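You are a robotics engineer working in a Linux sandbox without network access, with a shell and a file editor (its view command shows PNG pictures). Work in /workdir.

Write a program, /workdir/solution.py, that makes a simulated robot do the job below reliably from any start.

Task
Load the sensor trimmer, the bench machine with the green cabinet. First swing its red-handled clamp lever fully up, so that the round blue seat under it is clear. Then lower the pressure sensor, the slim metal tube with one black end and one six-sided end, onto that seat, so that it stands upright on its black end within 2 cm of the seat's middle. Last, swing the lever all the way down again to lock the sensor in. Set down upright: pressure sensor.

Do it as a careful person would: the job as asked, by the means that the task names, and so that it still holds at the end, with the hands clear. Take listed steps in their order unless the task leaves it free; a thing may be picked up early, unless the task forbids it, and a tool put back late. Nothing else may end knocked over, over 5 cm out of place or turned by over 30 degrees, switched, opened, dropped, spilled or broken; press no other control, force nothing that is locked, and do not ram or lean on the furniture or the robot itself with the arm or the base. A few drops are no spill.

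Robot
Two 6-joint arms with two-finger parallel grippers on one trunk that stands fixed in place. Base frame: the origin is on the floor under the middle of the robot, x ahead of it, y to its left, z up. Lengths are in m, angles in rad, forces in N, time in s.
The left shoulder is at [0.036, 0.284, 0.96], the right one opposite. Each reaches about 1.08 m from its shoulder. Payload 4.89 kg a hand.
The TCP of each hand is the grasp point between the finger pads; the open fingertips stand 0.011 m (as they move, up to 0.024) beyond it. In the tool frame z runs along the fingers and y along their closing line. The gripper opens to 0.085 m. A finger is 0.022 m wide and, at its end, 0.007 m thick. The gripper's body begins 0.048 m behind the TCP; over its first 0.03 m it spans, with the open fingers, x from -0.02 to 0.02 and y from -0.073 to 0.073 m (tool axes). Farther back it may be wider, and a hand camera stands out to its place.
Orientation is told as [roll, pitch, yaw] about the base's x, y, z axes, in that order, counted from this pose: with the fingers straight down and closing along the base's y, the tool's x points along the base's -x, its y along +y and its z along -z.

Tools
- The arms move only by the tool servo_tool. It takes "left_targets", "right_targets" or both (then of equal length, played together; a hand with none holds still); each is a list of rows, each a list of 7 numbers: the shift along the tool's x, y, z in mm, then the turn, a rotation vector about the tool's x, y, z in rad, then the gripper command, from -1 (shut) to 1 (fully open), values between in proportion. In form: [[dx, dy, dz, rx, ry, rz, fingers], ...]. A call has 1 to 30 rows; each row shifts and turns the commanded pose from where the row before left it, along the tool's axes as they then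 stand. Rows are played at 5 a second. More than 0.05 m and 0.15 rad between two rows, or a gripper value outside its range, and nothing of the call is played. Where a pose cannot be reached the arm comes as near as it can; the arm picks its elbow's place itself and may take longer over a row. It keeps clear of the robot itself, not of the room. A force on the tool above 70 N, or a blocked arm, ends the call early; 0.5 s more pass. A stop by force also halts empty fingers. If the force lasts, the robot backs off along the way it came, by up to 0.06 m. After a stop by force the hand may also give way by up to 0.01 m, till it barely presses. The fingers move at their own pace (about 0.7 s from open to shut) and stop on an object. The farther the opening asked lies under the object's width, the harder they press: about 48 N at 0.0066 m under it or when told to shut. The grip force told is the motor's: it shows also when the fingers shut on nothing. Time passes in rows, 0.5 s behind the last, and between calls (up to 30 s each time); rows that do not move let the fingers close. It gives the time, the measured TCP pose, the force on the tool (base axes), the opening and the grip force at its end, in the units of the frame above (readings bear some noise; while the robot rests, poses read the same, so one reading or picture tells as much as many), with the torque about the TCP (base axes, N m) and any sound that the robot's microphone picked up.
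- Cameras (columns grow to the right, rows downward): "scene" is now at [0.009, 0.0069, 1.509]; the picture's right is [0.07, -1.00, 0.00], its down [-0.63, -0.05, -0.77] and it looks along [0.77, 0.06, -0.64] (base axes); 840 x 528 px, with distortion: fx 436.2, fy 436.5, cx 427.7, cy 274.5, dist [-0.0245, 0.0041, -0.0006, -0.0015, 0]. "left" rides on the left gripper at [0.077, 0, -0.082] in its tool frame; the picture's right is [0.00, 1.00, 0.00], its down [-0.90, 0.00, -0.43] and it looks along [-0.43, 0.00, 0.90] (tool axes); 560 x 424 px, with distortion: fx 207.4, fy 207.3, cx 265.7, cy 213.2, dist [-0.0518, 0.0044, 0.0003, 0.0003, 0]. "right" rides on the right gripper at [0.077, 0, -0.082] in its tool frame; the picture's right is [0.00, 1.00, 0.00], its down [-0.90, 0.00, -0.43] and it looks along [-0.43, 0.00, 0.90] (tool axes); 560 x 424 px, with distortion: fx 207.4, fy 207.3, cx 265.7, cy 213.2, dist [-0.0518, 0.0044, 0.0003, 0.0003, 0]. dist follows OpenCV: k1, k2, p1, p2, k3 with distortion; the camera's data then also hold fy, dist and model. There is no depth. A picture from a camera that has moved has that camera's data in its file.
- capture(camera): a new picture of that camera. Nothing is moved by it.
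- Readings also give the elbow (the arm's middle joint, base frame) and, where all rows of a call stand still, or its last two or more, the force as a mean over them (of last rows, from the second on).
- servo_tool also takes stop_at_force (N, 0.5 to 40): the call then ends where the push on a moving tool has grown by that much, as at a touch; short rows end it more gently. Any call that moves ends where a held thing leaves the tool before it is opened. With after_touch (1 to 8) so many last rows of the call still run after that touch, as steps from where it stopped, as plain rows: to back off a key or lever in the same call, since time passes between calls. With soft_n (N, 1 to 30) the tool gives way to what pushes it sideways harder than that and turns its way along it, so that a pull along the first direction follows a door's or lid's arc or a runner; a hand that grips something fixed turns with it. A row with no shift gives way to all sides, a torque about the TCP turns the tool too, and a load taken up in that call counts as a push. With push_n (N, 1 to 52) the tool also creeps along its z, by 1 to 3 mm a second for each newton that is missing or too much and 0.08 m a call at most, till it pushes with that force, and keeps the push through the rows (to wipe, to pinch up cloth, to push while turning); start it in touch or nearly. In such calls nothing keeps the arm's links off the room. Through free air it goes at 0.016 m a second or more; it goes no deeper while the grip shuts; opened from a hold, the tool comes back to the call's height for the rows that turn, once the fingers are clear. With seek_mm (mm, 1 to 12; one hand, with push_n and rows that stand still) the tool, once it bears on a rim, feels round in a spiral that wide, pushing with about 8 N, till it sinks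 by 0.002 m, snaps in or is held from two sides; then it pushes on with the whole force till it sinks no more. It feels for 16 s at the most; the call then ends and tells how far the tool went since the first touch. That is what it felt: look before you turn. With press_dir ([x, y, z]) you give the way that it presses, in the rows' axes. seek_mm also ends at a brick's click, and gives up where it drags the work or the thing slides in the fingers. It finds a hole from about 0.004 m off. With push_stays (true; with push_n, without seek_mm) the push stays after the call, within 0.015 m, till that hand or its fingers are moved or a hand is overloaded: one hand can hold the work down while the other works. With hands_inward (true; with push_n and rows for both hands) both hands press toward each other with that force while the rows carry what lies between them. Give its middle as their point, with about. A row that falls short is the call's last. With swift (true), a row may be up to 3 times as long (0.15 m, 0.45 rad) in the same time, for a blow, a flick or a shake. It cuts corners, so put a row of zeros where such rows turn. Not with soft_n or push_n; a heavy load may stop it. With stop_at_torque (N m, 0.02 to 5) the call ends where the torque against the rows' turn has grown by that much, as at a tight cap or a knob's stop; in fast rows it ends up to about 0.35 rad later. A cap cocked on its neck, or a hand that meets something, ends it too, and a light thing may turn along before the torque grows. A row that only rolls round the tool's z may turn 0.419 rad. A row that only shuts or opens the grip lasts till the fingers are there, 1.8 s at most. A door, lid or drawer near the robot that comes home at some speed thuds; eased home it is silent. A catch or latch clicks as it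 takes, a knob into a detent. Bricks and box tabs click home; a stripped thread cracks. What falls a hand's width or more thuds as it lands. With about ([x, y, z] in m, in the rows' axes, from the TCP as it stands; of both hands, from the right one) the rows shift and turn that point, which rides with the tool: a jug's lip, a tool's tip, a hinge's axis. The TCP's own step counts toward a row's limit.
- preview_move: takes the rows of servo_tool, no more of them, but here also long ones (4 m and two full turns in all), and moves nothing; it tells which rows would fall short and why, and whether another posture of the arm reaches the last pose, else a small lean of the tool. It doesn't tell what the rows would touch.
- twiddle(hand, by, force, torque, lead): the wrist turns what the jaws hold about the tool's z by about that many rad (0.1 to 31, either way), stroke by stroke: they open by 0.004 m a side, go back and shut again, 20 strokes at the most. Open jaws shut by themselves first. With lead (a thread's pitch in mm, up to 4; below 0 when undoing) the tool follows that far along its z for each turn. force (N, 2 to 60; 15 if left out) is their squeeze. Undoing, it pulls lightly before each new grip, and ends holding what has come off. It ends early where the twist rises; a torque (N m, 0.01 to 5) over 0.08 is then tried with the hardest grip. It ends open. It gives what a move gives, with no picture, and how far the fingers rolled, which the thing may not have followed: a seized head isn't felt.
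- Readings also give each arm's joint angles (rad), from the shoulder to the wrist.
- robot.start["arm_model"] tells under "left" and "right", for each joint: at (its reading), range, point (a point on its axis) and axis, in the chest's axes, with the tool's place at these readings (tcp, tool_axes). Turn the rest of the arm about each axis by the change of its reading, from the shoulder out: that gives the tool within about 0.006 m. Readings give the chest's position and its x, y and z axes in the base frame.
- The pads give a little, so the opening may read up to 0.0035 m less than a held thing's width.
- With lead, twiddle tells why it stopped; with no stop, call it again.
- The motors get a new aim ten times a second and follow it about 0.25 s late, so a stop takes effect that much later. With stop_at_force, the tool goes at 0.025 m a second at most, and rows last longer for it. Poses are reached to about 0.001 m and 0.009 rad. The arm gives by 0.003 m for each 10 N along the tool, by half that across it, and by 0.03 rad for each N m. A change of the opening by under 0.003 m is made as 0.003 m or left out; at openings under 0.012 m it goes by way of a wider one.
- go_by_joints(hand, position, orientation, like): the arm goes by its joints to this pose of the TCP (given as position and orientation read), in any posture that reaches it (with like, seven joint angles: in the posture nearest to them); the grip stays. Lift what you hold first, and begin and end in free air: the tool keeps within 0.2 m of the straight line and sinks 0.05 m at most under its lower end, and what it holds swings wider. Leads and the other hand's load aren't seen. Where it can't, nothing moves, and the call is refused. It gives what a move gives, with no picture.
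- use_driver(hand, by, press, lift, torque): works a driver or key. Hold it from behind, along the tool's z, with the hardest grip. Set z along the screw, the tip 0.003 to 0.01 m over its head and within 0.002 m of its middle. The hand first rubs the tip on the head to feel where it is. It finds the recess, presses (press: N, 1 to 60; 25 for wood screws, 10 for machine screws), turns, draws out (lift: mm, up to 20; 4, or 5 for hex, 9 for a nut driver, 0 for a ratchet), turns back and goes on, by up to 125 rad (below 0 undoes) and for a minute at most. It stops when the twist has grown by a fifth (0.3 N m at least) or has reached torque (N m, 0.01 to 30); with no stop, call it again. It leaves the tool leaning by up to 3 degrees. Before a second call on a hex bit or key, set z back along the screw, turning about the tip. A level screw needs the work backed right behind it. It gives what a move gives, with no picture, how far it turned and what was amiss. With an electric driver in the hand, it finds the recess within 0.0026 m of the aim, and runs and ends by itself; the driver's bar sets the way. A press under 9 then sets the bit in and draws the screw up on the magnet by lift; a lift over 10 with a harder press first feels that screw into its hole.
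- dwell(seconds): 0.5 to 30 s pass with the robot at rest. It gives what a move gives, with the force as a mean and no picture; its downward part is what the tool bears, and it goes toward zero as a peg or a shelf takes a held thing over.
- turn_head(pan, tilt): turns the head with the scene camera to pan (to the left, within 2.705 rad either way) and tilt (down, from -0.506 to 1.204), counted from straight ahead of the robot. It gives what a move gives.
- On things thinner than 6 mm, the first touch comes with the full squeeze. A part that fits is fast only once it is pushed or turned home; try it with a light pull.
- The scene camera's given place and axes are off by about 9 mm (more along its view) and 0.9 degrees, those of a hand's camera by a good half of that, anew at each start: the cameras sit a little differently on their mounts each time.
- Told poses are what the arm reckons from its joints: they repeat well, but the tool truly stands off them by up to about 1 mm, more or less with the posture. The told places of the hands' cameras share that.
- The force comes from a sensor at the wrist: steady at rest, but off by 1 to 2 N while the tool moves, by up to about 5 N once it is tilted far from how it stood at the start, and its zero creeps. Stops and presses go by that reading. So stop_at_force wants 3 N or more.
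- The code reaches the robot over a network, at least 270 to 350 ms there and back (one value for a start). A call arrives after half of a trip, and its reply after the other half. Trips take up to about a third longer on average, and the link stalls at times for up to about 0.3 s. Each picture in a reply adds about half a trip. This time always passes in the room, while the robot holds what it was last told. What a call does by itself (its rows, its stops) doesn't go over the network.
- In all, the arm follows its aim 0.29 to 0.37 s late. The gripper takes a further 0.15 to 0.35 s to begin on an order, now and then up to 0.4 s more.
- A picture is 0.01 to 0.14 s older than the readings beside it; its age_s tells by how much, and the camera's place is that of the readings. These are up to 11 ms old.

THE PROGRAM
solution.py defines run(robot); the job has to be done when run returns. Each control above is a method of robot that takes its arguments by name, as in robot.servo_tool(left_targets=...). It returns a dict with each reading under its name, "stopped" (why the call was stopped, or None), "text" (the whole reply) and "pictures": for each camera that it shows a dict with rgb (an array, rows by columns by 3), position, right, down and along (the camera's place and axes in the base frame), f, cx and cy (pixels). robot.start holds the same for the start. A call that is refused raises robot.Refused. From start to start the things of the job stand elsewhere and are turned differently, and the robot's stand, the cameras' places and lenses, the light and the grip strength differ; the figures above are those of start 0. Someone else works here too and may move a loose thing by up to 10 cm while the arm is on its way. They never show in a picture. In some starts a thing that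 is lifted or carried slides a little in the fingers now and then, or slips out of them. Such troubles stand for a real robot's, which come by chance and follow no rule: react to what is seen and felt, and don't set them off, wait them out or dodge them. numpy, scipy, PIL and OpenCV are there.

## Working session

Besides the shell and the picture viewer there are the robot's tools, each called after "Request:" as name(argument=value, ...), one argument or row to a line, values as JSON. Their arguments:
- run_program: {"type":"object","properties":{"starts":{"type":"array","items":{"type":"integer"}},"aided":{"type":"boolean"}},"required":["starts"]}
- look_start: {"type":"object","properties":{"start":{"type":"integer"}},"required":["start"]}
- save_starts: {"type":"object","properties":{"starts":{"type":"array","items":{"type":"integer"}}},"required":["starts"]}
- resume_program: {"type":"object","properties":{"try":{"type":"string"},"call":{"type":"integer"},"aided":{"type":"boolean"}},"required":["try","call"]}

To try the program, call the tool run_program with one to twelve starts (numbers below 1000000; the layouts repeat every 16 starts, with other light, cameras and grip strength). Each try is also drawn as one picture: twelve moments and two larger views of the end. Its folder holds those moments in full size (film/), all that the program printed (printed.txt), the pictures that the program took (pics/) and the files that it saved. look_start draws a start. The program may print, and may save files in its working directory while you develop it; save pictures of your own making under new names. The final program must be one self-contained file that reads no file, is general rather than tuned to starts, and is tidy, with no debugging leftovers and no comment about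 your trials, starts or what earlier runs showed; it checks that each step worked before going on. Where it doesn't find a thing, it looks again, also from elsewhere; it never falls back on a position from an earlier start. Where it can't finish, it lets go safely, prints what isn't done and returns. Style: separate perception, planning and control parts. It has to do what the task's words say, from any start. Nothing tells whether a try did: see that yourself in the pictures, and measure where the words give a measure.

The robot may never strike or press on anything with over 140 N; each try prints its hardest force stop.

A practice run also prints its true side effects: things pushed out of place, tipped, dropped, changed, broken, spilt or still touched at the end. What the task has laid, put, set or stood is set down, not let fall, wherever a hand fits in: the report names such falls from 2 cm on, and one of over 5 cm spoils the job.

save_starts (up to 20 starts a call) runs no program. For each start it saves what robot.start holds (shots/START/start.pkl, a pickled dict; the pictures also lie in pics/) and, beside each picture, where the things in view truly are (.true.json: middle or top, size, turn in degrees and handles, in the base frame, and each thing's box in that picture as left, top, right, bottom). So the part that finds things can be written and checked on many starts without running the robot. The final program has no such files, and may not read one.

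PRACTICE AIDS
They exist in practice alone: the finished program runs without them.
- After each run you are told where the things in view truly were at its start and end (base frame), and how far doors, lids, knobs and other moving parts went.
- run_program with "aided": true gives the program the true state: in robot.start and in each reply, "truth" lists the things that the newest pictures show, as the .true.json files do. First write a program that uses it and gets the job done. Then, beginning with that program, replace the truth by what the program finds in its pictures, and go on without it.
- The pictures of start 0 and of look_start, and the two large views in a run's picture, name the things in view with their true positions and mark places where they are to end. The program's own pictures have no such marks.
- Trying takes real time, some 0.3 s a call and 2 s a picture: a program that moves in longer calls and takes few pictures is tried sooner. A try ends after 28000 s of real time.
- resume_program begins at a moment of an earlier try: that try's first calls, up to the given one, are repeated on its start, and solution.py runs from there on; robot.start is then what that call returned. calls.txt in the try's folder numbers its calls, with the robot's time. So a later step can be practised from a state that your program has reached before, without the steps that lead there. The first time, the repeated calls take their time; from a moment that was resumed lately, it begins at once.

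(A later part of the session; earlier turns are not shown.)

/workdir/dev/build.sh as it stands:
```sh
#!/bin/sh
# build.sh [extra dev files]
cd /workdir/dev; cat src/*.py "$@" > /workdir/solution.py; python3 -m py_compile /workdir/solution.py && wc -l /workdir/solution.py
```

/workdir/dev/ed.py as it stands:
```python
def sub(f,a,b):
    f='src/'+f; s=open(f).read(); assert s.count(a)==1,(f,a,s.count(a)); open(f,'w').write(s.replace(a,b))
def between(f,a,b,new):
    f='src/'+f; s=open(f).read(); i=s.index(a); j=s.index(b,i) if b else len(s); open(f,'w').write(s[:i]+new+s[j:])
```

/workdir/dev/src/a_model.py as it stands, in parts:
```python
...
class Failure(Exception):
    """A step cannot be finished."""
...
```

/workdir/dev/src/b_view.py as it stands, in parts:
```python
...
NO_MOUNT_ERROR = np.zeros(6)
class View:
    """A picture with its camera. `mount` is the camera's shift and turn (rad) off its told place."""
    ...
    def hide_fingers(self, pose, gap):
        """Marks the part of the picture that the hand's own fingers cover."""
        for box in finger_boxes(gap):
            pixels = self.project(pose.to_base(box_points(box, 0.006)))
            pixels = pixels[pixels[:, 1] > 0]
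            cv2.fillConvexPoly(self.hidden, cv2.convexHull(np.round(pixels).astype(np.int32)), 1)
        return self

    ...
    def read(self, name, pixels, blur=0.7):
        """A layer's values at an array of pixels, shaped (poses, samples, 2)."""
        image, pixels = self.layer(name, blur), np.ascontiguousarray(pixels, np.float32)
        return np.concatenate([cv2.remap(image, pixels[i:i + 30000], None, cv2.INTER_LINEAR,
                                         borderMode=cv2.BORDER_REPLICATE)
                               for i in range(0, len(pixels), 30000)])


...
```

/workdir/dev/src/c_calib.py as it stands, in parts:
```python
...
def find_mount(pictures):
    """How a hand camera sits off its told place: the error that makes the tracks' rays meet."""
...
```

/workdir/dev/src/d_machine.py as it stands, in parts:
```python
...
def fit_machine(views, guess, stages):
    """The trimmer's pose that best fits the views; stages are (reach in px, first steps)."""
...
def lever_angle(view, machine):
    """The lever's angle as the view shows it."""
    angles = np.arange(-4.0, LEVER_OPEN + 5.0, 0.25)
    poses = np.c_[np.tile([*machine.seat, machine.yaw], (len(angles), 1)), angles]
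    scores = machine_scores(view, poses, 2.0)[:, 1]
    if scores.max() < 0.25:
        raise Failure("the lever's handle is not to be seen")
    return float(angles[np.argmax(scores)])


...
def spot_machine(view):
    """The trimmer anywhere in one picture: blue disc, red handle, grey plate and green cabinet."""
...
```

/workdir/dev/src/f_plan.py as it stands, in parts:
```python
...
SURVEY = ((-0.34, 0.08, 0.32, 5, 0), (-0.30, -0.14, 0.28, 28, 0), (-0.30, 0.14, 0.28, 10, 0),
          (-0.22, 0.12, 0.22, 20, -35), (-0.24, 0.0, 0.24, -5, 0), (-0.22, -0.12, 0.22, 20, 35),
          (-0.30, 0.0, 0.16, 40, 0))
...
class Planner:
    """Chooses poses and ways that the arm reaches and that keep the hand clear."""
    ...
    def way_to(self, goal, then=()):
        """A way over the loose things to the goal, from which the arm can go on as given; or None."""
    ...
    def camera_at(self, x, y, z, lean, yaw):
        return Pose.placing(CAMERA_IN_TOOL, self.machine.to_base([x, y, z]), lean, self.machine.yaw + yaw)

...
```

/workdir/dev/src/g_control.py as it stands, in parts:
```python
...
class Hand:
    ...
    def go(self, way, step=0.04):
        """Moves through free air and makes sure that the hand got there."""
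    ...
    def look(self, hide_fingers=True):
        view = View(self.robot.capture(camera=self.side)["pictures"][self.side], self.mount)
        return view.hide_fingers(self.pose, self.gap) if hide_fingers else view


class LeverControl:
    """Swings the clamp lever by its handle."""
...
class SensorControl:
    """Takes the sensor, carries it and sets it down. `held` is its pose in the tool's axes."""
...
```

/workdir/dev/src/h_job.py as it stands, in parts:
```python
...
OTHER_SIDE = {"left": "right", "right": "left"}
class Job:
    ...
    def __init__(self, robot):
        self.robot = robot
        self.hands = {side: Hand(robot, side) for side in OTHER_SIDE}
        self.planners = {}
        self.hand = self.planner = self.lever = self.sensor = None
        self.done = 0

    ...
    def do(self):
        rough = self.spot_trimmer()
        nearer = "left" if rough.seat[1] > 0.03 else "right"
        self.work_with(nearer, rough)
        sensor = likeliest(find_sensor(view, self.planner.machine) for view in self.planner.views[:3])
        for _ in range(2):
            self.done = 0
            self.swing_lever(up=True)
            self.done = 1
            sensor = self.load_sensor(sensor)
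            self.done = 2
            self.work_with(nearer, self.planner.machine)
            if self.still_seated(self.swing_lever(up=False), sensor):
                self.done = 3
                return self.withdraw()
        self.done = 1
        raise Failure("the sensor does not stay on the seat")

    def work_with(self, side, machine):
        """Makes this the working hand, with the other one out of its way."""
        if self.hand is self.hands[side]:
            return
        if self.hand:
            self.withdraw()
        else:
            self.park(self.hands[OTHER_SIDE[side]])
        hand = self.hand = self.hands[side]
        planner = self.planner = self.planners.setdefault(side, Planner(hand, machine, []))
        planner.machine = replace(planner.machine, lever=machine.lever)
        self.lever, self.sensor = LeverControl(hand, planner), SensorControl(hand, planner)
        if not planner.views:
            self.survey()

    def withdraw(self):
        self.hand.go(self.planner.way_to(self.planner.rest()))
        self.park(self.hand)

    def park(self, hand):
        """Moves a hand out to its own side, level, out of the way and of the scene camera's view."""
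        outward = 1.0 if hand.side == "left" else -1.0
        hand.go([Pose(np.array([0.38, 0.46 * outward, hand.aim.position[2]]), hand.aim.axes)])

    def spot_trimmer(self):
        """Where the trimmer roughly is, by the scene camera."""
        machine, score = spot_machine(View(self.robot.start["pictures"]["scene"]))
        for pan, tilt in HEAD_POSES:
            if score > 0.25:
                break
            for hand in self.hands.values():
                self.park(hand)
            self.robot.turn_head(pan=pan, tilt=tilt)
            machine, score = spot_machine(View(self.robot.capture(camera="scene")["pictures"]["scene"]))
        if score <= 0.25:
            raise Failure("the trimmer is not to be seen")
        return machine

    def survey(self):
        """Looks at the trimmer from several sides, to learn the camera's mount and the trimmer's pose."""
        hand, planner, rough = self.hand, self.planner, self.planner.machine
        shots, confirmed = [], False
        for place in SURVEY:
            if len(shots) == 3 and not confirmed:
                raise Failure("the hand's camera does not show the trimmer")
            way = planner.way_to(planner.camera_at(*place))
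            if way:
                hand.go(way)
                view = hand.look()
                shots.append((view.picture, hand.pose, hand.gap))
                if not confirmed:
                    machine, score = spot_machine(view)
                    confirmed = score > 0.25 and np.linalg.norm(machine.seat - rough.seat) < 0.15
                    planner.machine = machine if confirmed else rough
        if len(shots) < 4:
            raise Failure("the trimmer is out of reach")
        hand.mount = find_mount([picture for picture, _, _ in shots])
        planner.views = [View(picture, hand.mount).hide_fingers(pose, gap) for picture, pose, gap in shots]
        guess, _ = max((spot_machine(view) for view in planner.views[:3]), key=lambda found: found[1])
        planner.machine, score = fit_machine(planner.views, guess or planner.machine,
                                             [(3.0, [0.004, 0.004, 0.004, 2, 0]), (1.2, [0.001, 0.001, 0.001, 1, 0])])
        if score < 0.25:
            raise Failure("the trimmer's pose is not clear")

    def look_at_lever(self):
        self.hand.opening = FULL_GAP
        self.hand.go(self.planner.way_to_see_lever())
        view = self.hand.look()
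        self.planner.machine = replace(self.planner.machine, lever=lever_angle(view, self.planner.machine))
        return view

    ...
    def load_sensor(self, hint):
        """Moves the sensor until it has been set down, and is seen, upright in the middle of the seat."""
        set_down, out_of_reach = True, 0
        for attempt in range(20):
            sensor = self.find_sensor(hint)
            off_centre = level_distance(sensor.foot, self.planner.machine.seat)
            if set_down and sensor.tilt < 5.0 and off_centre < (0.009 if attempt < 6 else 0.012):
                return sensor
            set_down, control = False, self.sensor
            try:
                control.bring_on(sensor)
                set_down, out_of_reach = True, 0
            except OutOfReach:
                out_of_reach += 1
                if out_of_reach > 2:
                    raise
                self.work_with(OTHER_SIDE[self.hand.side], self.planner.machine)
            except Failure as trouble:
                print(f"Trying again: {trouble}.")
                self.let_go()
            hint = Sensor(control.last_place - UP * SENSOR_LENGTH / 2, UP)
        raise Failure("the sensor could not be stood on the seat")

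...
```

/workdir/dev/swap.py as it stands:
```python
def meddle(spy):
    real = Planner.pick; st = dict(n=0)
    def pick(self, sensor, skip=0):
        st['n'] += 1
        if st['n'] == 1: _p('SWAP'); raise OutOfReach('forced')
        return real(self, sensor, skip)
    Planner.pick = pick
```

View /tmp/o.png

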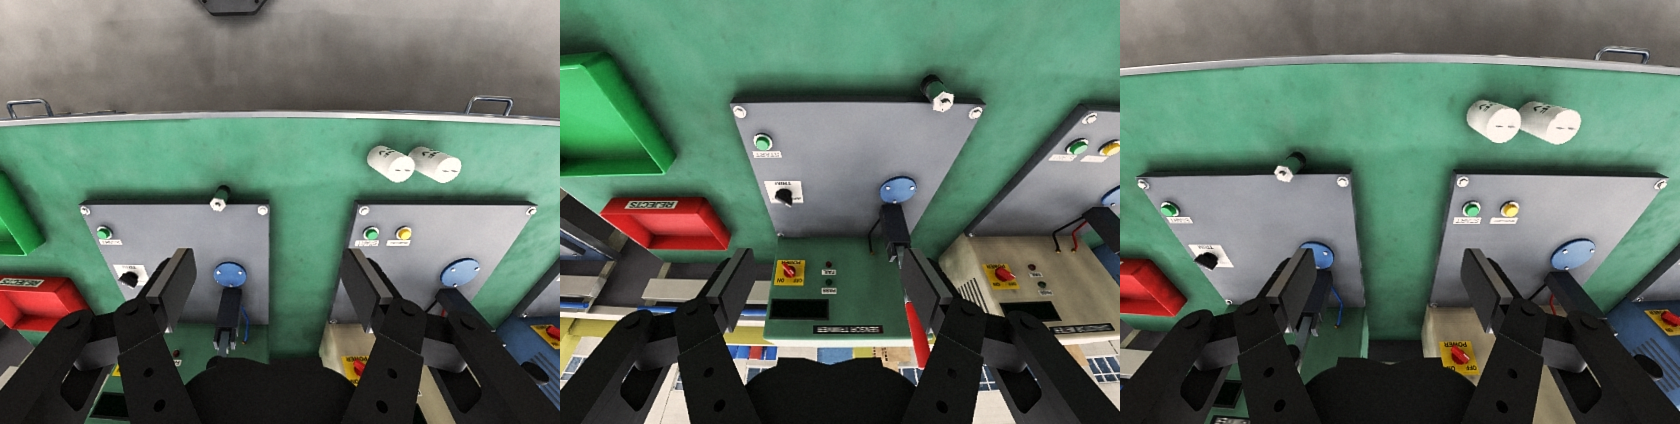

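```bash
cd /workdir/dev; cat > /tmp/e.py <<'E'
import sys; sys.path.insert(0,'/workdir/dev')
from ed import *
sub('h_job.py','''        self.planners = {}
''','')
sub('h_job.py','''        self.work_with(nearer, rough)
        sensor =''','''        self.park(self.hands[OTHER_SIDE[nearer]])
        self.planner = Planner(self.hands[nearer], rough, [])
        self.work_with(nearer)
        self.locate_trimmer()
        sensor =''')
sub('h_job.py','''            self.work_with(nearer, self.planner.machine)
''','''            self.work_with(nearer)
''')
sub('h_job.py','''self.work_with(OTHER_SIDE[self.hand.side], self.planner.machine)''','''self.work_with(OTHER_SIDE[self.hand.side])''')
between('h_job.py','    def work_with(','    def withdraw(','''    def work_with(self, side):
        """Makes this the working hand, with the other one out of its way."""
        hand, taking_over = self.hands[side], self.hand is not None
        if hand is self.hand:
            return
        if taking_over:
            self.withdraw()
        self.hand = self.planner.hand = hand
        self.lever, self.sensor = LeverControl(hand, self.planner), SensorControl(hand, self.planner)
        if hand.mount is NO_MOUNT_ERROR:
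            self.survey(confirmed=taking_over)

''')
between('h_job.py','    def survey(','    def look_at_lever(','''    def survey(self, confirmed):
        """Learns the camera's mount from several sides; goes low only once the trimmer's place is confirmed."""
        hand, planner, rough, shots = self.hand, self.planner, self.planner.machine, []
        for place in SURVEY:
            if len(shots) == 3 and not confirmed:
                raise Failure("the hand's camera does not show the trimmer")
            way = planner.way_to(planner.camera_at(*place))
            if way:
                hand.go(way)
                view = hand.look()
                shots.append((view.picture, hand.pose, hand.gap))
                if not confirmed:
                    machine, score = spot_machine(view)
                    confirmed = score > TRIMMER_SEEN and np.linalg.norm(machine.seat - rough.seat) < 0.15
                    planner.machine = machine if confirmed else rough
        if len(shots) < 4:
            raise Failure("the trimmer is out of reach")
        hand.mount = find_mount([picture for picture, _, _ in shots])
        planner.views += [View(picture, hand.mount).hide_fingers(pose, gap) for picture, pose, gap in shots]

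    def locate_trimmer(self):
        """Fits the trimmer's pose to the survey's pictures."""
        planner = self.planner
        guess, _ = max((spot_machine(view) for view in planner.views[:3]), key=lambda found: found[1])
        planner.machine, score = fit_machine(planner.views, guess or planner.machine,
                                             [(3.0, [0.004, 0.004, 0.004, 2, 0]), (1.2, [0.001, 0.001, 0.001, 1, 0])])
        if score < TRIMMER_SEEN:
            raise Failure("the trimmer's pose is not clear")

''')
sub('h_job.py','if score > 0.25:','if score > TRIMMER_SEEN:')
sub('h_job.py','if score <= 0.25:','if score <= TRIMMER_SEEN:')
sub('d_machine.py','scores.max() < 0.25','scores.max() < TRIMMER_SEEN')
s=open('src/d_machine.py').read(); open('src/d_machine.py','w').write('TRIMMER_SEEN = 0.25  # the least score of a part of the trimmer that counts as seen\n\n\n'+s)
E
python3 /tmp/e.py; ./build.sh spy.py swap.py
grep -h "spot_machine\|fit_machine" ../runs/01[2-5]*/log.txt | sed "s/.*'yaw [-0-9.]*', //; s/).*//" | tr -d "'" | tr '\n' ' '
```

```text
1645 /workdir/solution.py
0.61 0.50 0.49 0.55 0.31 0.48 0.54 0.48 0.47 0.51 0.39 0.48 0.51 0.58 0.58 0.53 0.30 0.55 0.59 0.45 0.45 0.50 0.38 0.50 0.53 0.56 0.57 0.56 0.28 0.52 0.62 0.53 0.50 0.52 0.36 0.44 0.52 0.50 0.49 0.55 0.36 0.51 0.66 0.50 0.50 0.52 0.28 0.50 0.59 0.48 0.49 0.51 0.27 0.44 0.66 0.54 0.54 0.50 0.30 0.52 0.57 0.46 0.46 0.49 0.38 0.52 0.00 0.23 0.00 0.53 0.56 0.56 0.52 0.30 0.53 0.00 0.27 0.00 0.26 0.00 0.33 
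```

Request:
run_program(
  starts=[31],
  aided=true,
)

```text
start 31: the program ran to its end; ended at 249 s after 140 calls; force stops 0; side effects: none; picture: runs/016_start31/film.png
truly, at the start (base frame, m): sensor trimmer clamp lever middle [0.866, 0.066, 0.947], turned to -0.0 degrees (shut 0.0, open 88.0); pressure sensor middle [0.704, 0.067, 0.853], turned 109.0 degrees; sensor trimmer nest top [0.89, 0.066, 0.85], turned 0.0 degrees
truly, at the end (base frame, m): sensor trimmer clamp lever middle [0.866, 0.066, 0.947], turned to 0.0 degrees (shut 0.0, open 88.0); pressure sensor middle [0.89, 0.067, 0.883], turned 111.0 degrees; sensor trimmer nest top [0.89, 0.066, 0.85], turned 0.0 degrees; motor capacitor middle [0.64, 0.405, 0.86], turned -90.0 degrees; motor capacitor middle [0.64, 0.335, 0.86], turned -90.0 degrees; tray for passed parts middle [0.74, -0.47, 0.845], turned -90.0 degrees
truly, parts that move: sensor trimmer clamp lever turns from 0 (shut) to 88 (open) degrees: -0 at the start, -0 to 88 on the way, 0 at the end; capacitor meter start button slides from 0 (shut) to 5 (open) mm: -0 at the start, -0 to -0 on the way, -0 at the end; capacitor meter discharge button slides from 0 (shut) to 5 (open) mm: -0 at the start, -0 to -0 on the way, -0 at the end; sensor trimmer start button slides from 0 (shut) to 5 (open) mm: -0 at the start, -0 to -0 on the way, -0 at the end; sensor trimmer trim switch turns from 0 (shut) to 90 (open) degrees: 0 at the start, 0 to 0 on the way, 0 at the end; sensor trimmer power switch turns from 0 (shut) to 90 (open) degrees: -0 at the start, -0 to -0 on the way, -0 at the end; capacitor meter power switch turns from 0 (shut) to 90 (open) degrees: -0 at the start, -0 to -0 on the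 way, -0 at the end
Done: the sensor stands on the seat and the lever is down.
```

```bash
cd /workdir/dev; ./build.sh; cp ../solution.py old/solution_v2.py
```

```text
1577 /workdir/solution.py
```

Request:
run_program(
  starts=[200,201,202,203,204,205,206,207],
)

```text
start 200: the program ran to its end; ended at 235 s after 157 calls; force stops 0; side effects: none; picture: runs/017_start200/film.png
truly, at the start (base frame, m): sensor trimmer clamp lever middle [0.866, 0.016, 0.947], turned to -0.0 degrees (shut 0.0, open 88.0); pressure sensor middle [0.683, -0.16, 0.853], turned 39.0 degrees; sensor trimmer nest top [0.89, 0.016, 0.85], turned 0.0 degrees; motor capacitor middle [0.64, 0.312, 0.86], turned -90.0 degrees
truly, at the end (base frame, m): sensor trimmer clamp lever middle [0.866, 0.016, 0.948], turned to 0.2 degrees (shut 0.0, open 88.0); pressure sensor middle [0.892, 0.015, 0.883], turned 38.0 degrees; sensor trimmer nest top [0.89, 0.016, 0.85], turned 0.0 degrees; motor capacitor middle [0.64, 0.382, 0.86], turned -90.0 degrees; motor capacitor middle [0.64, 0.312, 0.86], turned -90.0 degrees
truly, parts that move: sensor trimmer clamp lever turns from 0 (shut) to 88 (open) degrees: -0 at the start, -0 to 88 on the way, 0.2 at the end; capacitor meter start button slides from 0 (shut) to 5 (open) mm: -0 at the start, -0 to -0 on the way, -0 at the end; capacitor meter discharge button slides from 0 (shut) to 5 (open) mm: -0 at the start, -0 to -0 on the way, -0 at the end; sensor trimmer start button slides from 0 (shut) to 5 (open) mm: -0 at the start, -0 to -0 on the way, -0 at the end; sensor trimmer trim switch turns from 0 (shut) to 90 (open) degrees: 0 at the start, 0 to 0 on the way, 0 at the end; sensor trimmer power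 switch turns from 0 (shut) to 90 (open) degrees: -0 at the start, -0 to -0 on the way, -0 at the end; capacitor meter power switch turns from 0 (shut) to 90 (open) degrees: -0 at the start, -0 to -0 on the way, -0 at the end; electrical bench sensors drawer slides from 0 (shut) to 363 (open) mm: 0 at the start, 0 to 0 on the way, 0 at the end
Done: the sensor stands on the seat and the lever is down.

start 201: the program ran to its end; ended at 218 s after 133 calls; force stops 0; side effects: none; picture: runs/017_start201/film.png
truly, at the start (base frame, m): sensor trimmer clamp lever middle [0.816, 0.066, 0.947], turned to -0.0 degrees (shut 0.0, open 88.0); pressure sensor middle [0.538, 0.193, 0.853], turned 63.0 degrees; sensor trimmer nest top [0.84, 0.066, 0.85], turned 0.0 degrees; capacitor meter start button middle [0.73, 0.345, 0.849], slid to -0.0 (shut 0.0, open 0.005)
truly, at the end (base frame, m): sensor trimmer clamp lever middle [0.816, 0.066, 0.948], turned to 0.1 degrees (shut 0.0, open 88.0); pressure sensor middle [0.841, 0.066, 0.883], turned 65.0 degrees; sensor trimmer nest top [0.84, 0.066, 0.85], turned 0.0 degrees; motor capacitor middle [0.622, 0.48, 0.86], turned -90.0 degrees; motor capacitor middle [0.622, 0.55, 0.86], turned -90.0 degrees; capacitor meter discharge button middle [0.73, 0.41, 0.849], slid to -0.0 (shut 0.0, open 0.005); capacitor meter start button middle [0.73, 0.345, 0.849], slid to -0.0 (shut 0.0, open 0.005)
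truly, parts that move: sensor trimmer clamp lever turns from 0 (shut) to 88 (open) degrees: -0 at the start, -0 to 88 on the way, 0.1 at the end; capacitor meter start button slides from 0 (shut) to 5 (open) mm: -0 at the start, -0 to -0 on the way, -0 at the end; capacitor meter discharge button slides from 0 (shut) to 5 (open) mm: -0 at the start, -0 to -0 on the way, -0 at the end; sensor trimmer start button slides from 0 (shut) to 5 (open) mm: -0 at the start, -0 to -0 on the way, -0 at the end; sensor trimmer trim switch turns from 0 (shut) to 90 (open) degrees: 0 at the start, 0 to 0 on the way, 0 at the end; sensor trimmer power switch turns from 0 (shut) to 90 (open) degrees: -0 at the start, -0 to -0 on the way, -0 at the end; capacitor meter power switch turns from 0 (shut) to 90 (open) degrees: -0 at the start, -0 to -0 on the way, -0 at the end
Done: the sensor stands on the seat and the lever is down.

start 202: the program ran to its end; ended at 218 s after 134 calls; force stops 0; side effects: none; picture: runs/017_start202/film.png
truly, at the start (base frame, m): sensor trimmer clamp lever middle [0.816, 0.066, 0.947], turned to -0.0 degrees (shut 0.0, open 88.0); pressure sensor middle [0.638, -0.094, 0.853], turned 155.0 degrees; sensor trimmer nest top [0.84, 0.066, 0.85], turned 0.0 degrees
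truly, at the end (base frame, m): sensor trimmer clamp lever middle [0.816, 0.066, 0.948], turned to 0.2 degrees (shut 0.0, open 88.0); pressure sensor middle [0.84, 0.065, 0.883], turned 156.0 degrees; sensor trimmer nest top [0.84, 0.066, 0.85], turned 0.0 degrees; motor capacitor middle [0.59, 0.47, 0.86], turned -90.0 degrees; motor capacitor middle [0.59, 0.4, 0.86], turned -90.0 degrees; capacitor meter discharge button middle [0.73, 0.41, 0.849], slid to -0.0 (shut 0.0, open 0.005); capacitor meter start button middle [0.73, 0.345, 0.849], slid to -0.0 (shut 0.0, open 0.005)
truly, parts that move: sensor trimmer clamp lever turns from 0 (shut) to 88 (open) degrees: -0 at the start, -0 to 88 on the way, 0.2 at the end; capacitor meter start button slides from 0 (shut) to 5 (open) mm: -0 at the start, -0 to -0 on the way, -0 at the end; capacitor meter discharge button slides from 0 (shut) to 5 (open) mm: -0 at the start, -0 to -0 on the way, -0 at the end; sensor trimmer start button slides from 0 (shut) to 5 (open) mm: -0 at the start, -0 to -0 on the way, -0 at the end; sensor trimmer trim switch turns from 0 (shut) to 90 (open) degrees: 0 at the start, 0 to 0 on the way, 0 at the end; sensor trimmer power switch turns from 0 (shut) to 90 (open) degrees: 0 at the start, 0 to 0 on the way, 0 at the end; capacitor meter power switch turns from 0 (shut) to 90 (open) degrees: -0 at the start, -0 to -0 on the way, -0 at the end; electrical bench sensors drawer slides from 0 (shut) to 363 (open) mm: 0 at the start, 0 to 0 on the way, 0 at the end
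Done: the sensor stands on the seat and the lever is down.

start 203: the program ran to its end; ended at 210 s after 134 calls; force stops 0; side effects: none; picture: runs/017_start203/film.png
truly, at the start (base frame, m): sensor trimmer clamp lever middle [0.866, 0.066, 0.947], turned to -0.0 degrees (shut 0.0, open 88.0); pressure sensor middle [0.602, -0.168, 0.853], turned -24.0 degrees; sensor trimmer nest top [0.89, 0.066, 0.85], turned 0.0 degrees; motor capacitor middle [0.64, 0.34, 0.86], turned -90.0 degrees; motor capacitor middle [0.64, 0.41, 0.86], turned -90.0 degrees
truly, at the end (base frame, m): sensor trimmer clamp lever middle [0.866, 0.066, 0.948], turned to 0.1 degrees (shut 0.0, open 88.0); pressure sensor middle [0.892, 0.064, 0.883], turned -23.0 degrees; sensor trimmer nest top [0.89, 0.066, 0.85], turned 0.0 degrees; motor capacitor middle [0.64, 0.41, 0.86], turned -90.0 degrees; motor capacitor middle [0.64, 0.34, 0.86], turned -90.0 degrees
truly, parts that move: sensor trimmer clamp lever turns from 0 (shut) to 88 (open) degrees: -0 at the start, -0 to 88 on the way, 0.1 at the end; capacitor meter start button slides from 0 (shut) to 5 (open) mm: -0 at the start, -0 to -0 on the way, -0 at the end; capacitor meter discharge button slides from 0 (shut) to 5 (open) mm: -0 at the start, -0 to -0 on the way, -0 at the end; sensor trimmer start button slides from 0 (shut) to 5 (open) mm: -0 at the start, -0 to -0 on the way, -0 at the end; sensor trimmer trim switch turns from 0 (shut) to 90 (open) degrees: 0 at the start, 0 to 0 on the way, 0 at the end; sensor trimmer power switch turns from 0 (shut) to 90 (open) degrees: -0 at the start, -0 to -0 on the way, -0 at the end; capacitor meter power switch turns from 0 (shut)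 to 90 (open) degrees: -0 at the start, -0 to -0 on the way, -0 at the end; electrical bench sensors drawer slides from 0 (shut) to 363 (open) mm: 0 at the start, 0 to 0 on the way, 0 at the end
Done: the sensor stands on the seat and the lever is down.

start 204: the program ran to its end; ended at 213 s after 115 calls; force stops 0; side effects: none; picture: runs/017_start204/film.png
truly, at the start (base frame, m): sensor trimmer clamp lever middle [0.816, 0.066, 0.947], turned to -0.0 degrees (shut 0.0, open 88.0); pressure sensor middle [0.536, -0.008, 0.853], turned 163.0 degrees; sensor trimmer nest top [0.84, 0.066, 0.85], turned 0.0 degrees
truly, at the end (base frame, m): sensor trimmer clamp lever middle [0.816, 0.066, 0.948], turned to 0.2 degrees (shut 0.0, open 88.0); pressure sensor middle [0.839, 0.064, 0.883], turned 161.0 degrees; sensor trimmer nest top [0.84, 0.066, 0.85], turned 0.0 degrees; motor capacitor middle [0.59, 0.539, 0.86], turned -90.0 degrees; capacitor meter discharge button middle [0.73, 0.41, 0.849], slid to -0.0 (shut 0.0, open 0.005); capacitor meter start button middle [0.73, 0.345, 0.849], slid to -0.0 (shut 0.0, open 0.005)
truly, parts that move: sensor trimmer clamp lever turns from 0 (shut) to 88 (open) degrees: -0 at the start, -0 to 88 on the way, 0.2 at the end; capacitor meter start button slides from 0 (shut) to 5 (open) mm: -0 at the start, -0 to -0 on the way, -0 at the end; capacitor meter discharge button slides from 0 (shut) to 5 (open) mm: -0 at the start, -0 to -0 on the way, -0 at the end; sensor trimmer start button slides from 0 (shut) to 5 (open) mm: -0 at the start, -0 to -0 on the way, -0 at the end; sensor trimmer trim switch turns from 0 (shut) to 90 (open) degrees: 0 at the start, 0 to 0 on the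 way, 0 at the end; sensor trimmer power switch turns from 0 (shut) to 90 (open) degrees: -0 at the start, -0 to -0 on the way, -0 at the end; capacitor meter power switch turns from 0 (shut) to 90 (open) degrees: -0 at the start, -0 to -0 on the way, -0 at the end
Done: the sensor stands on the seat and the lever is down.

start 205: the program ran to its end; ended at 195 s after 109 calls; force stops 0; side effects: none; picture: runs/017_start205/film.png
truly, at the start (base frame, m): sensor trimmer clamp lever middle [0.866, -0.034, 0.947], turned to -0.0 degrees (shut 0.0, open 88.0); pressure sensor middle [0.615, -0.095, 0.853], turned 0.0 degrees; sensor trimmer nest top [0.89, -0.034, 0.85], turned 0.0 degrees
truly, at the end (base frame, m): sensor trimmer clamp lever middle [0.866, -0.034, 0.948], turned to 0.2 degrees (shut 0.0, open 88.0); pressure sensor middle [0.892, -0.034, 0.883], turned -1.0 degrees; sensor trimmer nest top [0.89, -0.034, 0.85], turned 0.0 degrees
truly, parts that move: sensor trimmer clamp lever turns from 0 (shut) to 88 (open) degrees: -0 at the start, -0 to 88 on the way, 0.2 at the end; capacitor meter start button slides from 0 (shut) to 5 (open) mm: -0 at the start, -0 to -0 on the way, -0 at the end; capacitor meter discharge button slides from 0 (shut) to 5 (open) mm: -0 at the start, -0 to -0 on the way, -0 at the end; sensor trimmer start button slides from 0 (shut) to 5 (open) mm: -0 at the start, -0 to -0 on the way, -0 at the end; sensor trimmer trim switch turns from 0 (shut) to 90 (open) degrees: 0 at the start, 0 to 0 on the way, 0 at the end; sensor trimmer power switch turns from 0 (shut) to 90 (open) degrees: -0 at the start, -0 to -0 on the way, -0 at the end; capacitor meter power switch turns from 0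 (shut) to 90 (open) degrees: -0 at the start, -0 to -0 on the way, -0 at the end
Done: the sensor stands on the seat and the lever is down.

start 206: the program ran to its end; ended at 212 s after 137 calls; force stops 0; side effects: none; picture: runs/017_start206/film.png
truly, at the start (base frame, m): sensor trimmer clamp lever middle [0.816, 0.016, 0.947], turned to -0.0 degrees (shut 0.0, open 88.0); pressure sensor middle [0.64, -0.113, 0.853], turned -22.0 degrees; sensor trimmer nest top [0.84, 0.016, 0.85], turned 0.0 degrees; motor capacitor middle [0.59, 0.26, 0.86], turned -90.0 degrees
truly, at the end (base frame, m): sensor trimmer clamp lever middle [0.816, 0.016, 0.948], turned to 0.2 degrees (shut 0.0, open 88.0); pressure sensor middle [0.841, 0.016, 0.883], turned -23.0 degrees; sensor trimmer nest top [0.84, 0.016, 0.85], turned 0.0 degrees; tray for passed parts middle [0.69, -0.52, 0.845], turned -90.0 degrees
truly, parts that move: sensor trimmer clamp lever turns from 0 (shut) to 88 (open) degrees: -0 at the start, -0 to 88 on the way, 0.2 at the end; capacitor meter start button slides from 0 (shut) to 5 (open) mm: -0 at the start, -0 to -0 on the way, -0 at the end; capacitor meter discharge button slides from 0 (shut) to 5 (open) mm: -0 at the start, -0 to -0 on the way, -0 at the end; sensor trimmer start button slides from 0 (shut) to 5 (open) mm: -0 at the start, -0 to -0 on the way, -0 at the end; sensor trimmer trim switch turns from 0 (shut) to 90 (open) degrees: 0 at the start, 0 to 0 on the way, 0 at the end; sensor trimmer power switch turns from 0 (shut) to 90 (open) degrees: -0 at the start, -0 to -0 on the way, -0 at the end; capacitor meter power switch turns from 0 (shut) to 90 (open) degrees: -0 at the start, -0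 to -0 on the way, -0 at the end; electrical bench sensors drawer slides from 0 (shut) to 363 (open) mm: 0 at the start, 0 to 0 on the way, 0 at the end
Done: the sensor stands on the seat and the lever is down.

start 207: the program ran to its end; ended at 210 s after 112 calls; force stops 0; side effects: none; picture: runs/017_start207/film.png
truly, at the start (base frame, m): sensor trimmer clamp lever middle [0.866, 0.066, 0.947], turned to -0.0 degrees (shut 0.0, open 88.0); pressure sensor middle [0.704, 0.067, 0.853], turned 109.0 degrees; sensor trimmer nest top [0.89, 0.066, 0.85], turned 0.0 degrees
truly, at the end (base frame, m): sensor trimmer clamp lever middle [0.866, 0.066, 0.948], turned to 0.2 degrees (shut 0.0, open 88.0); pressure sensor middle [0.891, 0.067, 0.883], turned 111.0 degrees; sensor trimmer nest top [0.89, 0.066, 0.85], turned 0.0 degrees; motor capacitor middle [0.64, 0.405, 0.86], turned -90.0 degrees; motor capacitor middle [0.64, 0.335, 0.86], turned -90.0 degrees
truly, parts that move: sensor trimmer clamp lever turns from 0 (shut) to 88 (open) degrees: -0 at the start, -0 to 88 on the way, 0.2 at the end; capacitor meter start button slides from 0 (shut) to 5 (open) mm: -0 at the start, -0 to -0 on the way, -0 at the end; capacitor meter discharge button slides from 0 (shut) to 5 (open) mm: -0 at the start, -0 to -0 on the way, -0 at the end; sensor trimmer start button slides from 0 (shut) to 5 (open) mm: -0 at the start, -0 to -0 on the way, -0 at the end; sensor trimmer trim switch turns from 0 (shut) to 90 (open) degrees: 0 at the start, 0 to 0 on the way, 0 at the end; sensor trimmer power switch turns from 0 (shut) to 90 (open) degrees: -0 at the start, -0 to -0 on the way, -0 at the end; capacitor meter power switch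 turns from 0 (shut) to 90 (open) degrees: -0 at the start, -0 to -0 on the way, -0 at the end
Done: the sensor stands on the seat and the lever is down.
```

View /workdir/runs/017_start203/film.png

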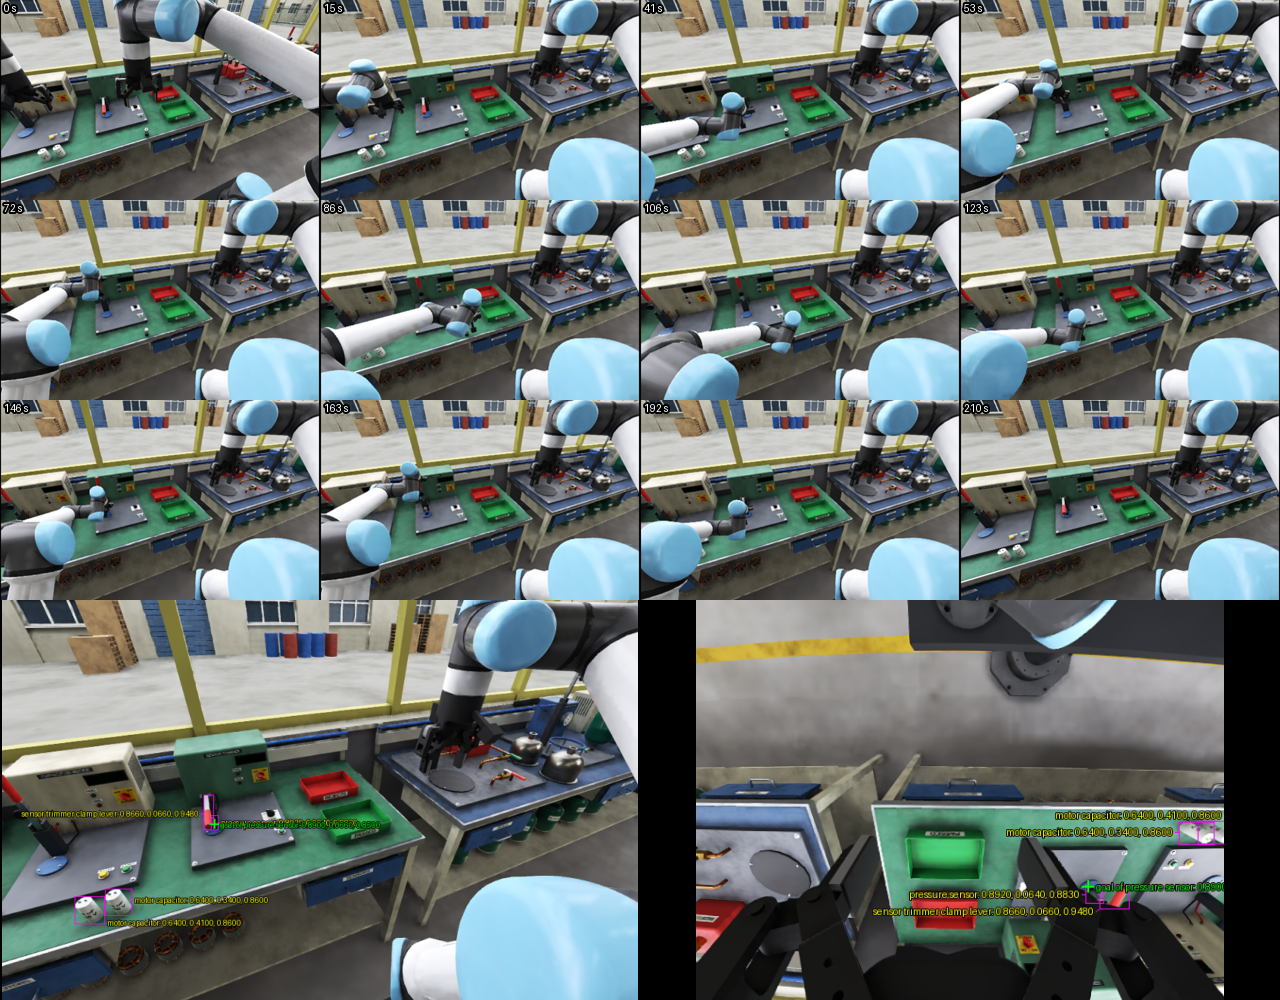

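```bash
cd /workdir; cat runs/017_*/printed.txt | sort | uniq -c
```

```text
      8 Done: the sensor stands on the seat and the lever is down.
```

Request:
run_program(
  starts=[208,209,210,211,212,213,214,215],
)

```text
start 208: the program ran to its end; ended at 213 s after 135 calls; force stops 0; side effects: none; picture: runs/018_start208/film.png
truly, at the start (base frame, m): sensor trimmer clamp lever middle [0.816, -0.034, 0.947], turned to -0.0 degrees (shut 0.0, open 88.0); pressure sensor middle [0.583, 0.172, 0.853], turned -113.0 degrees; sensor trimmer nest top [0.84, -0.034, 0.85], turned 0.0 degrees
truly, at the end (base frame, m): sensor trimmer clamp lever middle [0.816, -0.034, 0.947], turned to 0.0 degrees (shut 0.0, open 88.0); pressure sensor middle [0.841, -0.037, 0.883], turned -112.0 degrees; sensor trimmer nest top [0.84, -0.034, 0.85], turned 0.0 degrees; tray for passed parts middle [0.69, -0.57, 0.845], turned -90.0 degrees
truly, parts that move: sensor trimmer clamp lever turns from 0 (shut) to 88 (open) degrees: -0 at the start, -0 to 88 on the way, 0 at the end; capacitor meter start button slides from 0 (shut) to 5 (open) mm: -0 at the start, -0 to -0 on the way, -0 at the end; capacitor meter discharge button slides from 0 (shut) to 5 (open) mm: -0 at the start, -0 to -0 on the way, -0 at the end; sensor trimmer start button slides from 0 (shut) to 5 (open) mm: -0 at the start, -0 to -0 on the way, -0 at the end; sensor trimmer trim switch turns from 0 (shut) to 90 (open) degrees: 0 at the start, 0 to 0 on the way, 0 at the end; sensor trimmer power switch turns from 0 (shut) to 90 (open) degrees: -0 at the start, -0 to -0 on the way, -0 at the end; capacitor meter power switch turns from 0 (shut) to 90 (open) degrees: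 -0 at the start, -0 to -0 on the way, -0 at the end; electrical bench capacitors drawer slides from 0 (shut) to 363 (open) mm: 0 at the start, 0 to 0 on the way, 0 at the end
Done: the sensor stands on the seat and the lever is down.

start 209: the program ran to its end; ended at 243 s after 154 calls; force stops 0; side effects: none; picture: runs/018_start209/film.png
truly, at the start (base frame, m): sensor trimmer clamp lever middle [0.866, 0.016, 0.947], turned to -0.0 degrees (shut 0.0, open 88.0); pressure sensor middle [0.645, -0.185, 0.853], turned 103.0 degrees; sensor trimmer nest top [0.89, 0.016, 0.85], turned 0.0 degrees
truly, at the end (base frame, m): sensor trimmer clamp lever middle [0.866, 0.016, 0.948], turned to 0.2 degrees (shut 0.0, open 88.0); pressure sensor middle [0.89, 0.015, 0.883], turned 112.0 degrees; sensor trimmer nest top [0.89, 0.016, 0.85], turned 0.0 degrees; tray for passed parts middle [0.74, -0.52, 0.845], turned -90.0 degrees
truly, parts that move: sensor trimmer clamp lever turns from 0 (shut) to 88 (open) degrees: -0 at the start, -0 to 88 on the way, 0.2 at the end; capacitor meter start button slides from 0 (shut) to 5 (open) mm: -0 at the start, -0 to -0 on the way, -0 at the end; capacitor meter discharge button slides from 0 (shut) to 5 (open) mm: -0 at the start, -0 to -0 on the way, -0 at the end; sensor trimmer start button slides from 0 (shut) to 5 (open) mm: -0 at the start, -0 to -0 on the way, -0 at the end; sensor trimmer trim switch turns from 0 (shut) to 90 (open) degrees: 0 at the start, 0 to 0 on the way, 0 at the end; sensor trimmer power switch turns from 0 (shut) to 90 (open) degrees: -0 at the start, -0 to -0 on the way, -0 at the end; capacitor meter power switch turns from 0 (shut) to 90 (open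) degrees: -0 at the start, -0 to -0 on the way, -0 at the end; electrical bench sensors drawer slides from 0 (shut) to 363 (open) mm: 0 at the start, 0 to 0 on the way, 0 at the end
Done: the sensor stands on the seat and the lever is down.

start 210: the program ran to its end; ended at 238 s after 127 calls; force stops 0; side effects: none; picture: runs/018_start210/film.png
truly, at the start (base frame, m): sensor trimmer clamp lever middle [0.816, 0.016, 0.947], turned to -0.0 degrees (shut 0.0, open 88.0); pressure sensor middle [0.593, 0.049, 0.853], turned -20.0 degrees; sensor trimmer nest top [0.84, 0.016, 0.85], turned 0.0 degrees
truly, at the end (base frame, m): sensor trimmer clamp lever middle [0.816, 0.016, 0.948], turned to 0.2 degrees (shut 0.0, open 88.0); pressure sensor middle [0.842, 0.015, 0.883], turned -22.0 degrees; sensor trimmer nest top [0.84, 0.016, 0.85], turned 0.0 degrees; tray for passed parts middle [0.69, -0.52, 0.845], turned -90.0 degrees
truly, parts that move: sensor trimmer clamp lever turns from 0 (shut) to 88 (open) degrees: -0 at the start, -0 to 88 on the way, 0.2 at the end; capacitor meter start button slides from 0 (shut) to 5 (open) mm: -0 at the start, -0 to -0 on the way, -0 at the end; capacitor meter discharge button slides from 0 (shut) to 5 (open) mm: -0 at the start, -0 to -0 on the way, -0 at the end; sensor trimmer start button slides from 0 (shut) to 5 (open) mm: -0 at the start, -0 to -0 on the way, -0 at the end; sensor trimmer trim switch turns from 0 (shut) to 90 (open) degrees: 0 at the start, 0 to 0 on the way, 0 at the end; sensor trimmer power switch turns from 0 (shut) to 90 (open) degrees: -0 at the start, -0 to -0 on the way, -0 at the end; capacitor meter power switch turns from 0 (shut) to 90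 (open) degrees: -0 at the start, -0 to -0 on the way, -0 at the end
Done: the sensor stands on the seat and the lever is down.

start 211: the program ran to its end; ended at 227 s after 151 calls; force stops 0; side effects: none; picture: runs/018_start211/film.png
truly, at the start (base frame, m): sensor trimmer clamp lever middle [0.866, 0.066, 0.947], turned to -0.0 degrees (shut 0.0, open 88.0); pressure sensor middle [0.611, -0.162, 0.853], turned 108.0 degrees; sensor trimmer nest top [0.89, 0.066, 0.85], turned 0.0 degrees
truly, at the end (base frame, m): sensor trimmer clamp lever middle [0.866, 0.066, 0.948], turned to 0.2 degrees (shut 0.0, open 88.0); pressure sensor middle [0.89, 0.065, 0.883], turned 83.0 degrees; sensor trimmer nest top [0.89, 0.066, 0.85], turned 0.0 degrees; motor capacitor middle [0.64, 0.454, 0.86], turned -90.0 degrees; motor capacitor middle [0.64, 0.384, 0.86], turned -90.0 degrees
truly, parts that move: sensor trimmer clamp lever turns from 0 (shut) to 88 (open) degrees: -0 at the start, -0 to 88 on the way, 0.2 at the end; capacitor meter start button slides from 0 (shut) to 5 (open) mm: -0 at the start, -0 to -0 on the way, -0 at the end; capacitor meter discharge button slides from 0 (shut) to 5 (open) mm: -0 at the start, -0 to -0 on the way, -0 at the end; sensor trimmer start button slides from 0 (shut) to 5 (open) mm: -0 at the start, -0 to -0 on the way, -0 at the end; sensor trimmer trim switch turns from 0 (shut) to 90 (open) degrees: 0 at the start, 0 to 0 on the way, 0 at the end; sensor trimmer power switch turns from 0 (shut) to 90 (open) degrees: -0 at the start, -0 to -0 on the way, -0 at the end; capacitor meter power switch turns from 0 (shut) to 90 (open) degrees: -0 at the start, -0 to -0 on the way, -0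 at the end; electrical bench sensors drawer slides from 0 (shut) to 363 (open) mm: 0 at the start, 0 to 0 on the way, 0 at the end
Done: the sensor stands on the seat and the lever is down.

start 212: the program ran to its end; ended at 199 s after 115 calls; force stops 0; side effects: none; picture: runs/018_start212/film.png
truly, at the start (base frame, m): sensor trimmer clamp lever middle [0.816, 0.016, 0.947], turned to -0.0 degrees (shut 0.0, open 88.0); pressure sensor middle [0.58, 0.076, 0.853], turned -78.0 degrees; sensor trimmer nest top [0.84, 0.016, 0.85], turned 0.0 degrees
truly, at the end (base frame, m): sensor trimmer clamp lever middle [0.816, 0.016, 0.948], turned to 0.2 degrees (shut 0.0, open 88.0); pressure sensor middle [0.842, 0.014, 0.883], turned -76.0 degrees; sensor trimmer nest top [0.84, 0.016, 0.85], turned 0.0 degrees; tray for passed parts middle [0.69, -0.52, 0.845], turned -90.0 degrees; motor capacitor middle [0.59, 0.457, 0.86], turned -90.0 degrees
truly, parts that move: sensor trimmer clamp lever turns from 0 (shut) to 88 (open) degrees: -0 at the start, -0 to 88 on the way, 0.2 at the end; capacitor meter start button slides from 0 (shut) to 5 (open) mm: -0 at the start, -0 to -0 on the way, -0 at the end; capacitor meter discharge button slides from 0 (shut) to 5 (open) mm: -0 at the start, -0 to -0 on the way, -0 at the end; sensor trimmer start button slides from 0 (shut) to 5 (open) mm: -0 at the start, -0 to -0 on the way, -0 at the end; sensor trimmer trim switch turns from 0 (shut) to 90 (open) degrees: 0 at the start, 0 to 0 on the way, 0 at the end; sensor trimmer power switch turns from 0 (shut) to 90 (open) degrees: -0 at the start, -0 to -0 on the way, -0 at the end; capacitor meter power switch turns from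 0 (shut) to 90 (open) degrees: -0 at the start, -0 to -0 on the way, -0 at the end
Done: the sensor stands on the seat and the lever is down.

start 213: the program ran to its end; ended at 313 s after 222 calls; force stops 0; side effects: none; picture: runs/018_start213/film.png
truly, at the start (base frame, m): sensor trimmer clamp lever middle [0.816, 0.016, 0.947], turned to -0.0 degrees (shut 0.0, open 88.0); pressure sensor middle [0.568, -0.341, 0.853], turned 172.0 degrees; sensor trimmer nest top [0.84, 0.016, 0.85], turned 0.0 degrees
truly, at the end (base frame, m): sensor trimmer clamp lever middle [0.816, 0.016, 0.948], turned to 0.2 degrees (shut 0.0, open 88.0); pressure sensor middle [0.841, 0.017, 0.883], turned -170.0 degrees; sensor trimmer nest top [0.84, 0.016, 0.85], turned 0.0 degrees; tray for passed parts middle [0.69, -0.52, 0.845], turned -90.0 degrees
truly, parts that move: sensor trimmer clamp lever turns from 0 (shut) to 88 (open) degrees: -0 at the start, -0 to 88 on the way, 0.2 at the end; capacitor meter start button slides from 0 (shut) to 5 (open) mm: -0 at the start, -0 to -0 on the way, -0 at the end; capacitor meter discharge button slides from 0 (shut) to 5 (open) mm: -0 at the start, -0 to -0 on the way, -0 at the end; sensor trimmer start button slides from 0 (shut) to 5 (open) mm: -0 at the start, -0 to -0 on the way, -0 at the end; sensor trimmer trim switch turns from 0 (shut) to 90 (open) degrees: 0 at the start, 0 to 0 on the way, 0 at the end; sensor trimmer power switch turns from 0 (shut) to 90 (open) degrees: -0 at the start, -0 to -0 on the way, -0 at the end; capacitor meter power switch turns from 0 (shut) to 90 (open) degrees: -0 at the start, -0 to -0 on the way, -0 at the end; capacitor meter clamp lever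 turns from 0 (shut) to 88 (open) degrees: 88 at the start, 88 to 88 on the way, 88 at the end
Done: the sensor stands on the seat and the lever is down.

start 214: the program ran to its end; ended at 220 s after 142 calls; force stops 0; side effects: none; picture: runs/018_start214/film.png
truly, at the start (base frame, m): sensor trimmer clamp lever middle [0.866, -0.034, 0.947], turned to -0.0 degrees (shut 0.0, open 88.0); pressure sensor middle [0.614, -0.282, 0.853], turned 4.0 degrees; sensor trimmer nest top [0.89, -0.034, 0.85], turned 0.0 degrees; motor capacitor middle [0.64, 0.264, 0.86], turned -90.0 degrees; motor capacitor middle [0.64, 0.334, 0.86], turned -90.0 degrees
truly, at the end (base frame, m): sensor trimmer clamp lever middle [0.866, -0.034, 0.947], turned to 0.0 degrees (shut 0.0, open 88.0); pressure sensor middle [0.893, -0.035, 0.883], turned 4.0 degrees; sensor trimmer nest top [0.89, -0.034, 0.85], turned 0.0 degrees
truly, parts that move: sensor trimmer clamp lever turns from 0 (shut) to 88 (open) degrees: -0 at the start, -0 to 88 on the way, 0 at the end; capacitor meter start button slides from 0 (shut) to 5 (open) mm: -0 at the start, -0 to -0 on the way, -0 at the end; capacitor meter discharge button slides from 0 (shut) to 5 (open) mm: -0 at the start, -0 to -0 on the way, -0 at the end; sensor trimmer start button slides from 0 (shut) to 5 (open) mm: -0 at the start, -0 to -0 on the way, -0 at the end; sensor trimmer trim switch turns from 0 (shut) to 90 (open) degrees: 0 at the start, 0 to 0 on the way, 0 at the end; sensor trimmer power switch turns from 0 (shut) to 90 (open) degrees: -0 at the start, -0 to -0 on the way, -0 at the end; capacitor meter power switch turns from 0 (shut) to 90 (open) degrees: -0 at the start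, -0 to -0 on the way, -0 at the end; electrical bench sensors drawer slides from 0 (shut) to 363 (open) mm: 0 at the start, 0 to 0 on the way, 0 at the end
Done: the sensor stands on the seat and the lever is down.

start 215: the program ran to its end; ended at 228 s after 149 calls; force stops 0; side effects: none; picture: runs/018_start215/film.png
truly, at the start (base frame, m): sensor trimmer clamp lever middle [0.866, 0.016, 0.947], turned to -0.0 degrees (shut 0.0, open 88.0); pressure sensor middle [0.615, -0.202, 0.853], turned 55.0 degrees; sensor trimmer nest top [0.89, 0.016, 0.85], turned 0.0 degrees
truly, at the end (base frame, m): sensor trimmer clamp lever middle [0.866, 0.016, 0.948], turned to 0.1 degrees (shut 0.0, open 88.0); pressure sensor middle [0.892, 0.016, 0.883], turned 34.0 degrees; sensor trimmer nest top [0.89, 0.016, 0.85], turned 0.0 degrees; tray for passed parts middle [0.74, -0.52, 0.845], turned -90.0 degrees
truly, parts that move: sensor trimmer clamp lever turns from 0 (shut) to 88 (open) degrees: -0 at the start, -0 to 88 on the way, 0.1 at the end; capacitor meter start button slides from 0 (shut) to 5 (open) mm: -0 at the start, -0 to -0 on the way, -0 at the end; capacitor meter discharge button slides from 0 (shut) to 5 (open) mm: -0 at the start, -0 to -0 on the way, -0 at the end; sensor trimmer start button slides from 0 (shut) to 5 (open) mm: -0 at the start, -0 to -0 on the way, -0 at the end; sensor trimmer trim switch turns from 0 (shut) to 90 (open) degrees: 0 at the start, 0 to 0 on the way, 0 at the end; sensor trimmer power switch turns from 0 (shut) to 90 (open) degrees: -0 at the start, -0 to -0 on the way, -0 at the end; capacitor meter power switch turns from 0 (shut) to 90 (open) degrees: -0 at the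 start, -0 to -0 on the way, -0 at the end; electrical bench sensors drawer slides from 0 (shut) to 363 (open) mm: 0 at the start, 0 to 0 on the way, 0 at the end
Done: the sensor stands on the seat and the lever is down.
```

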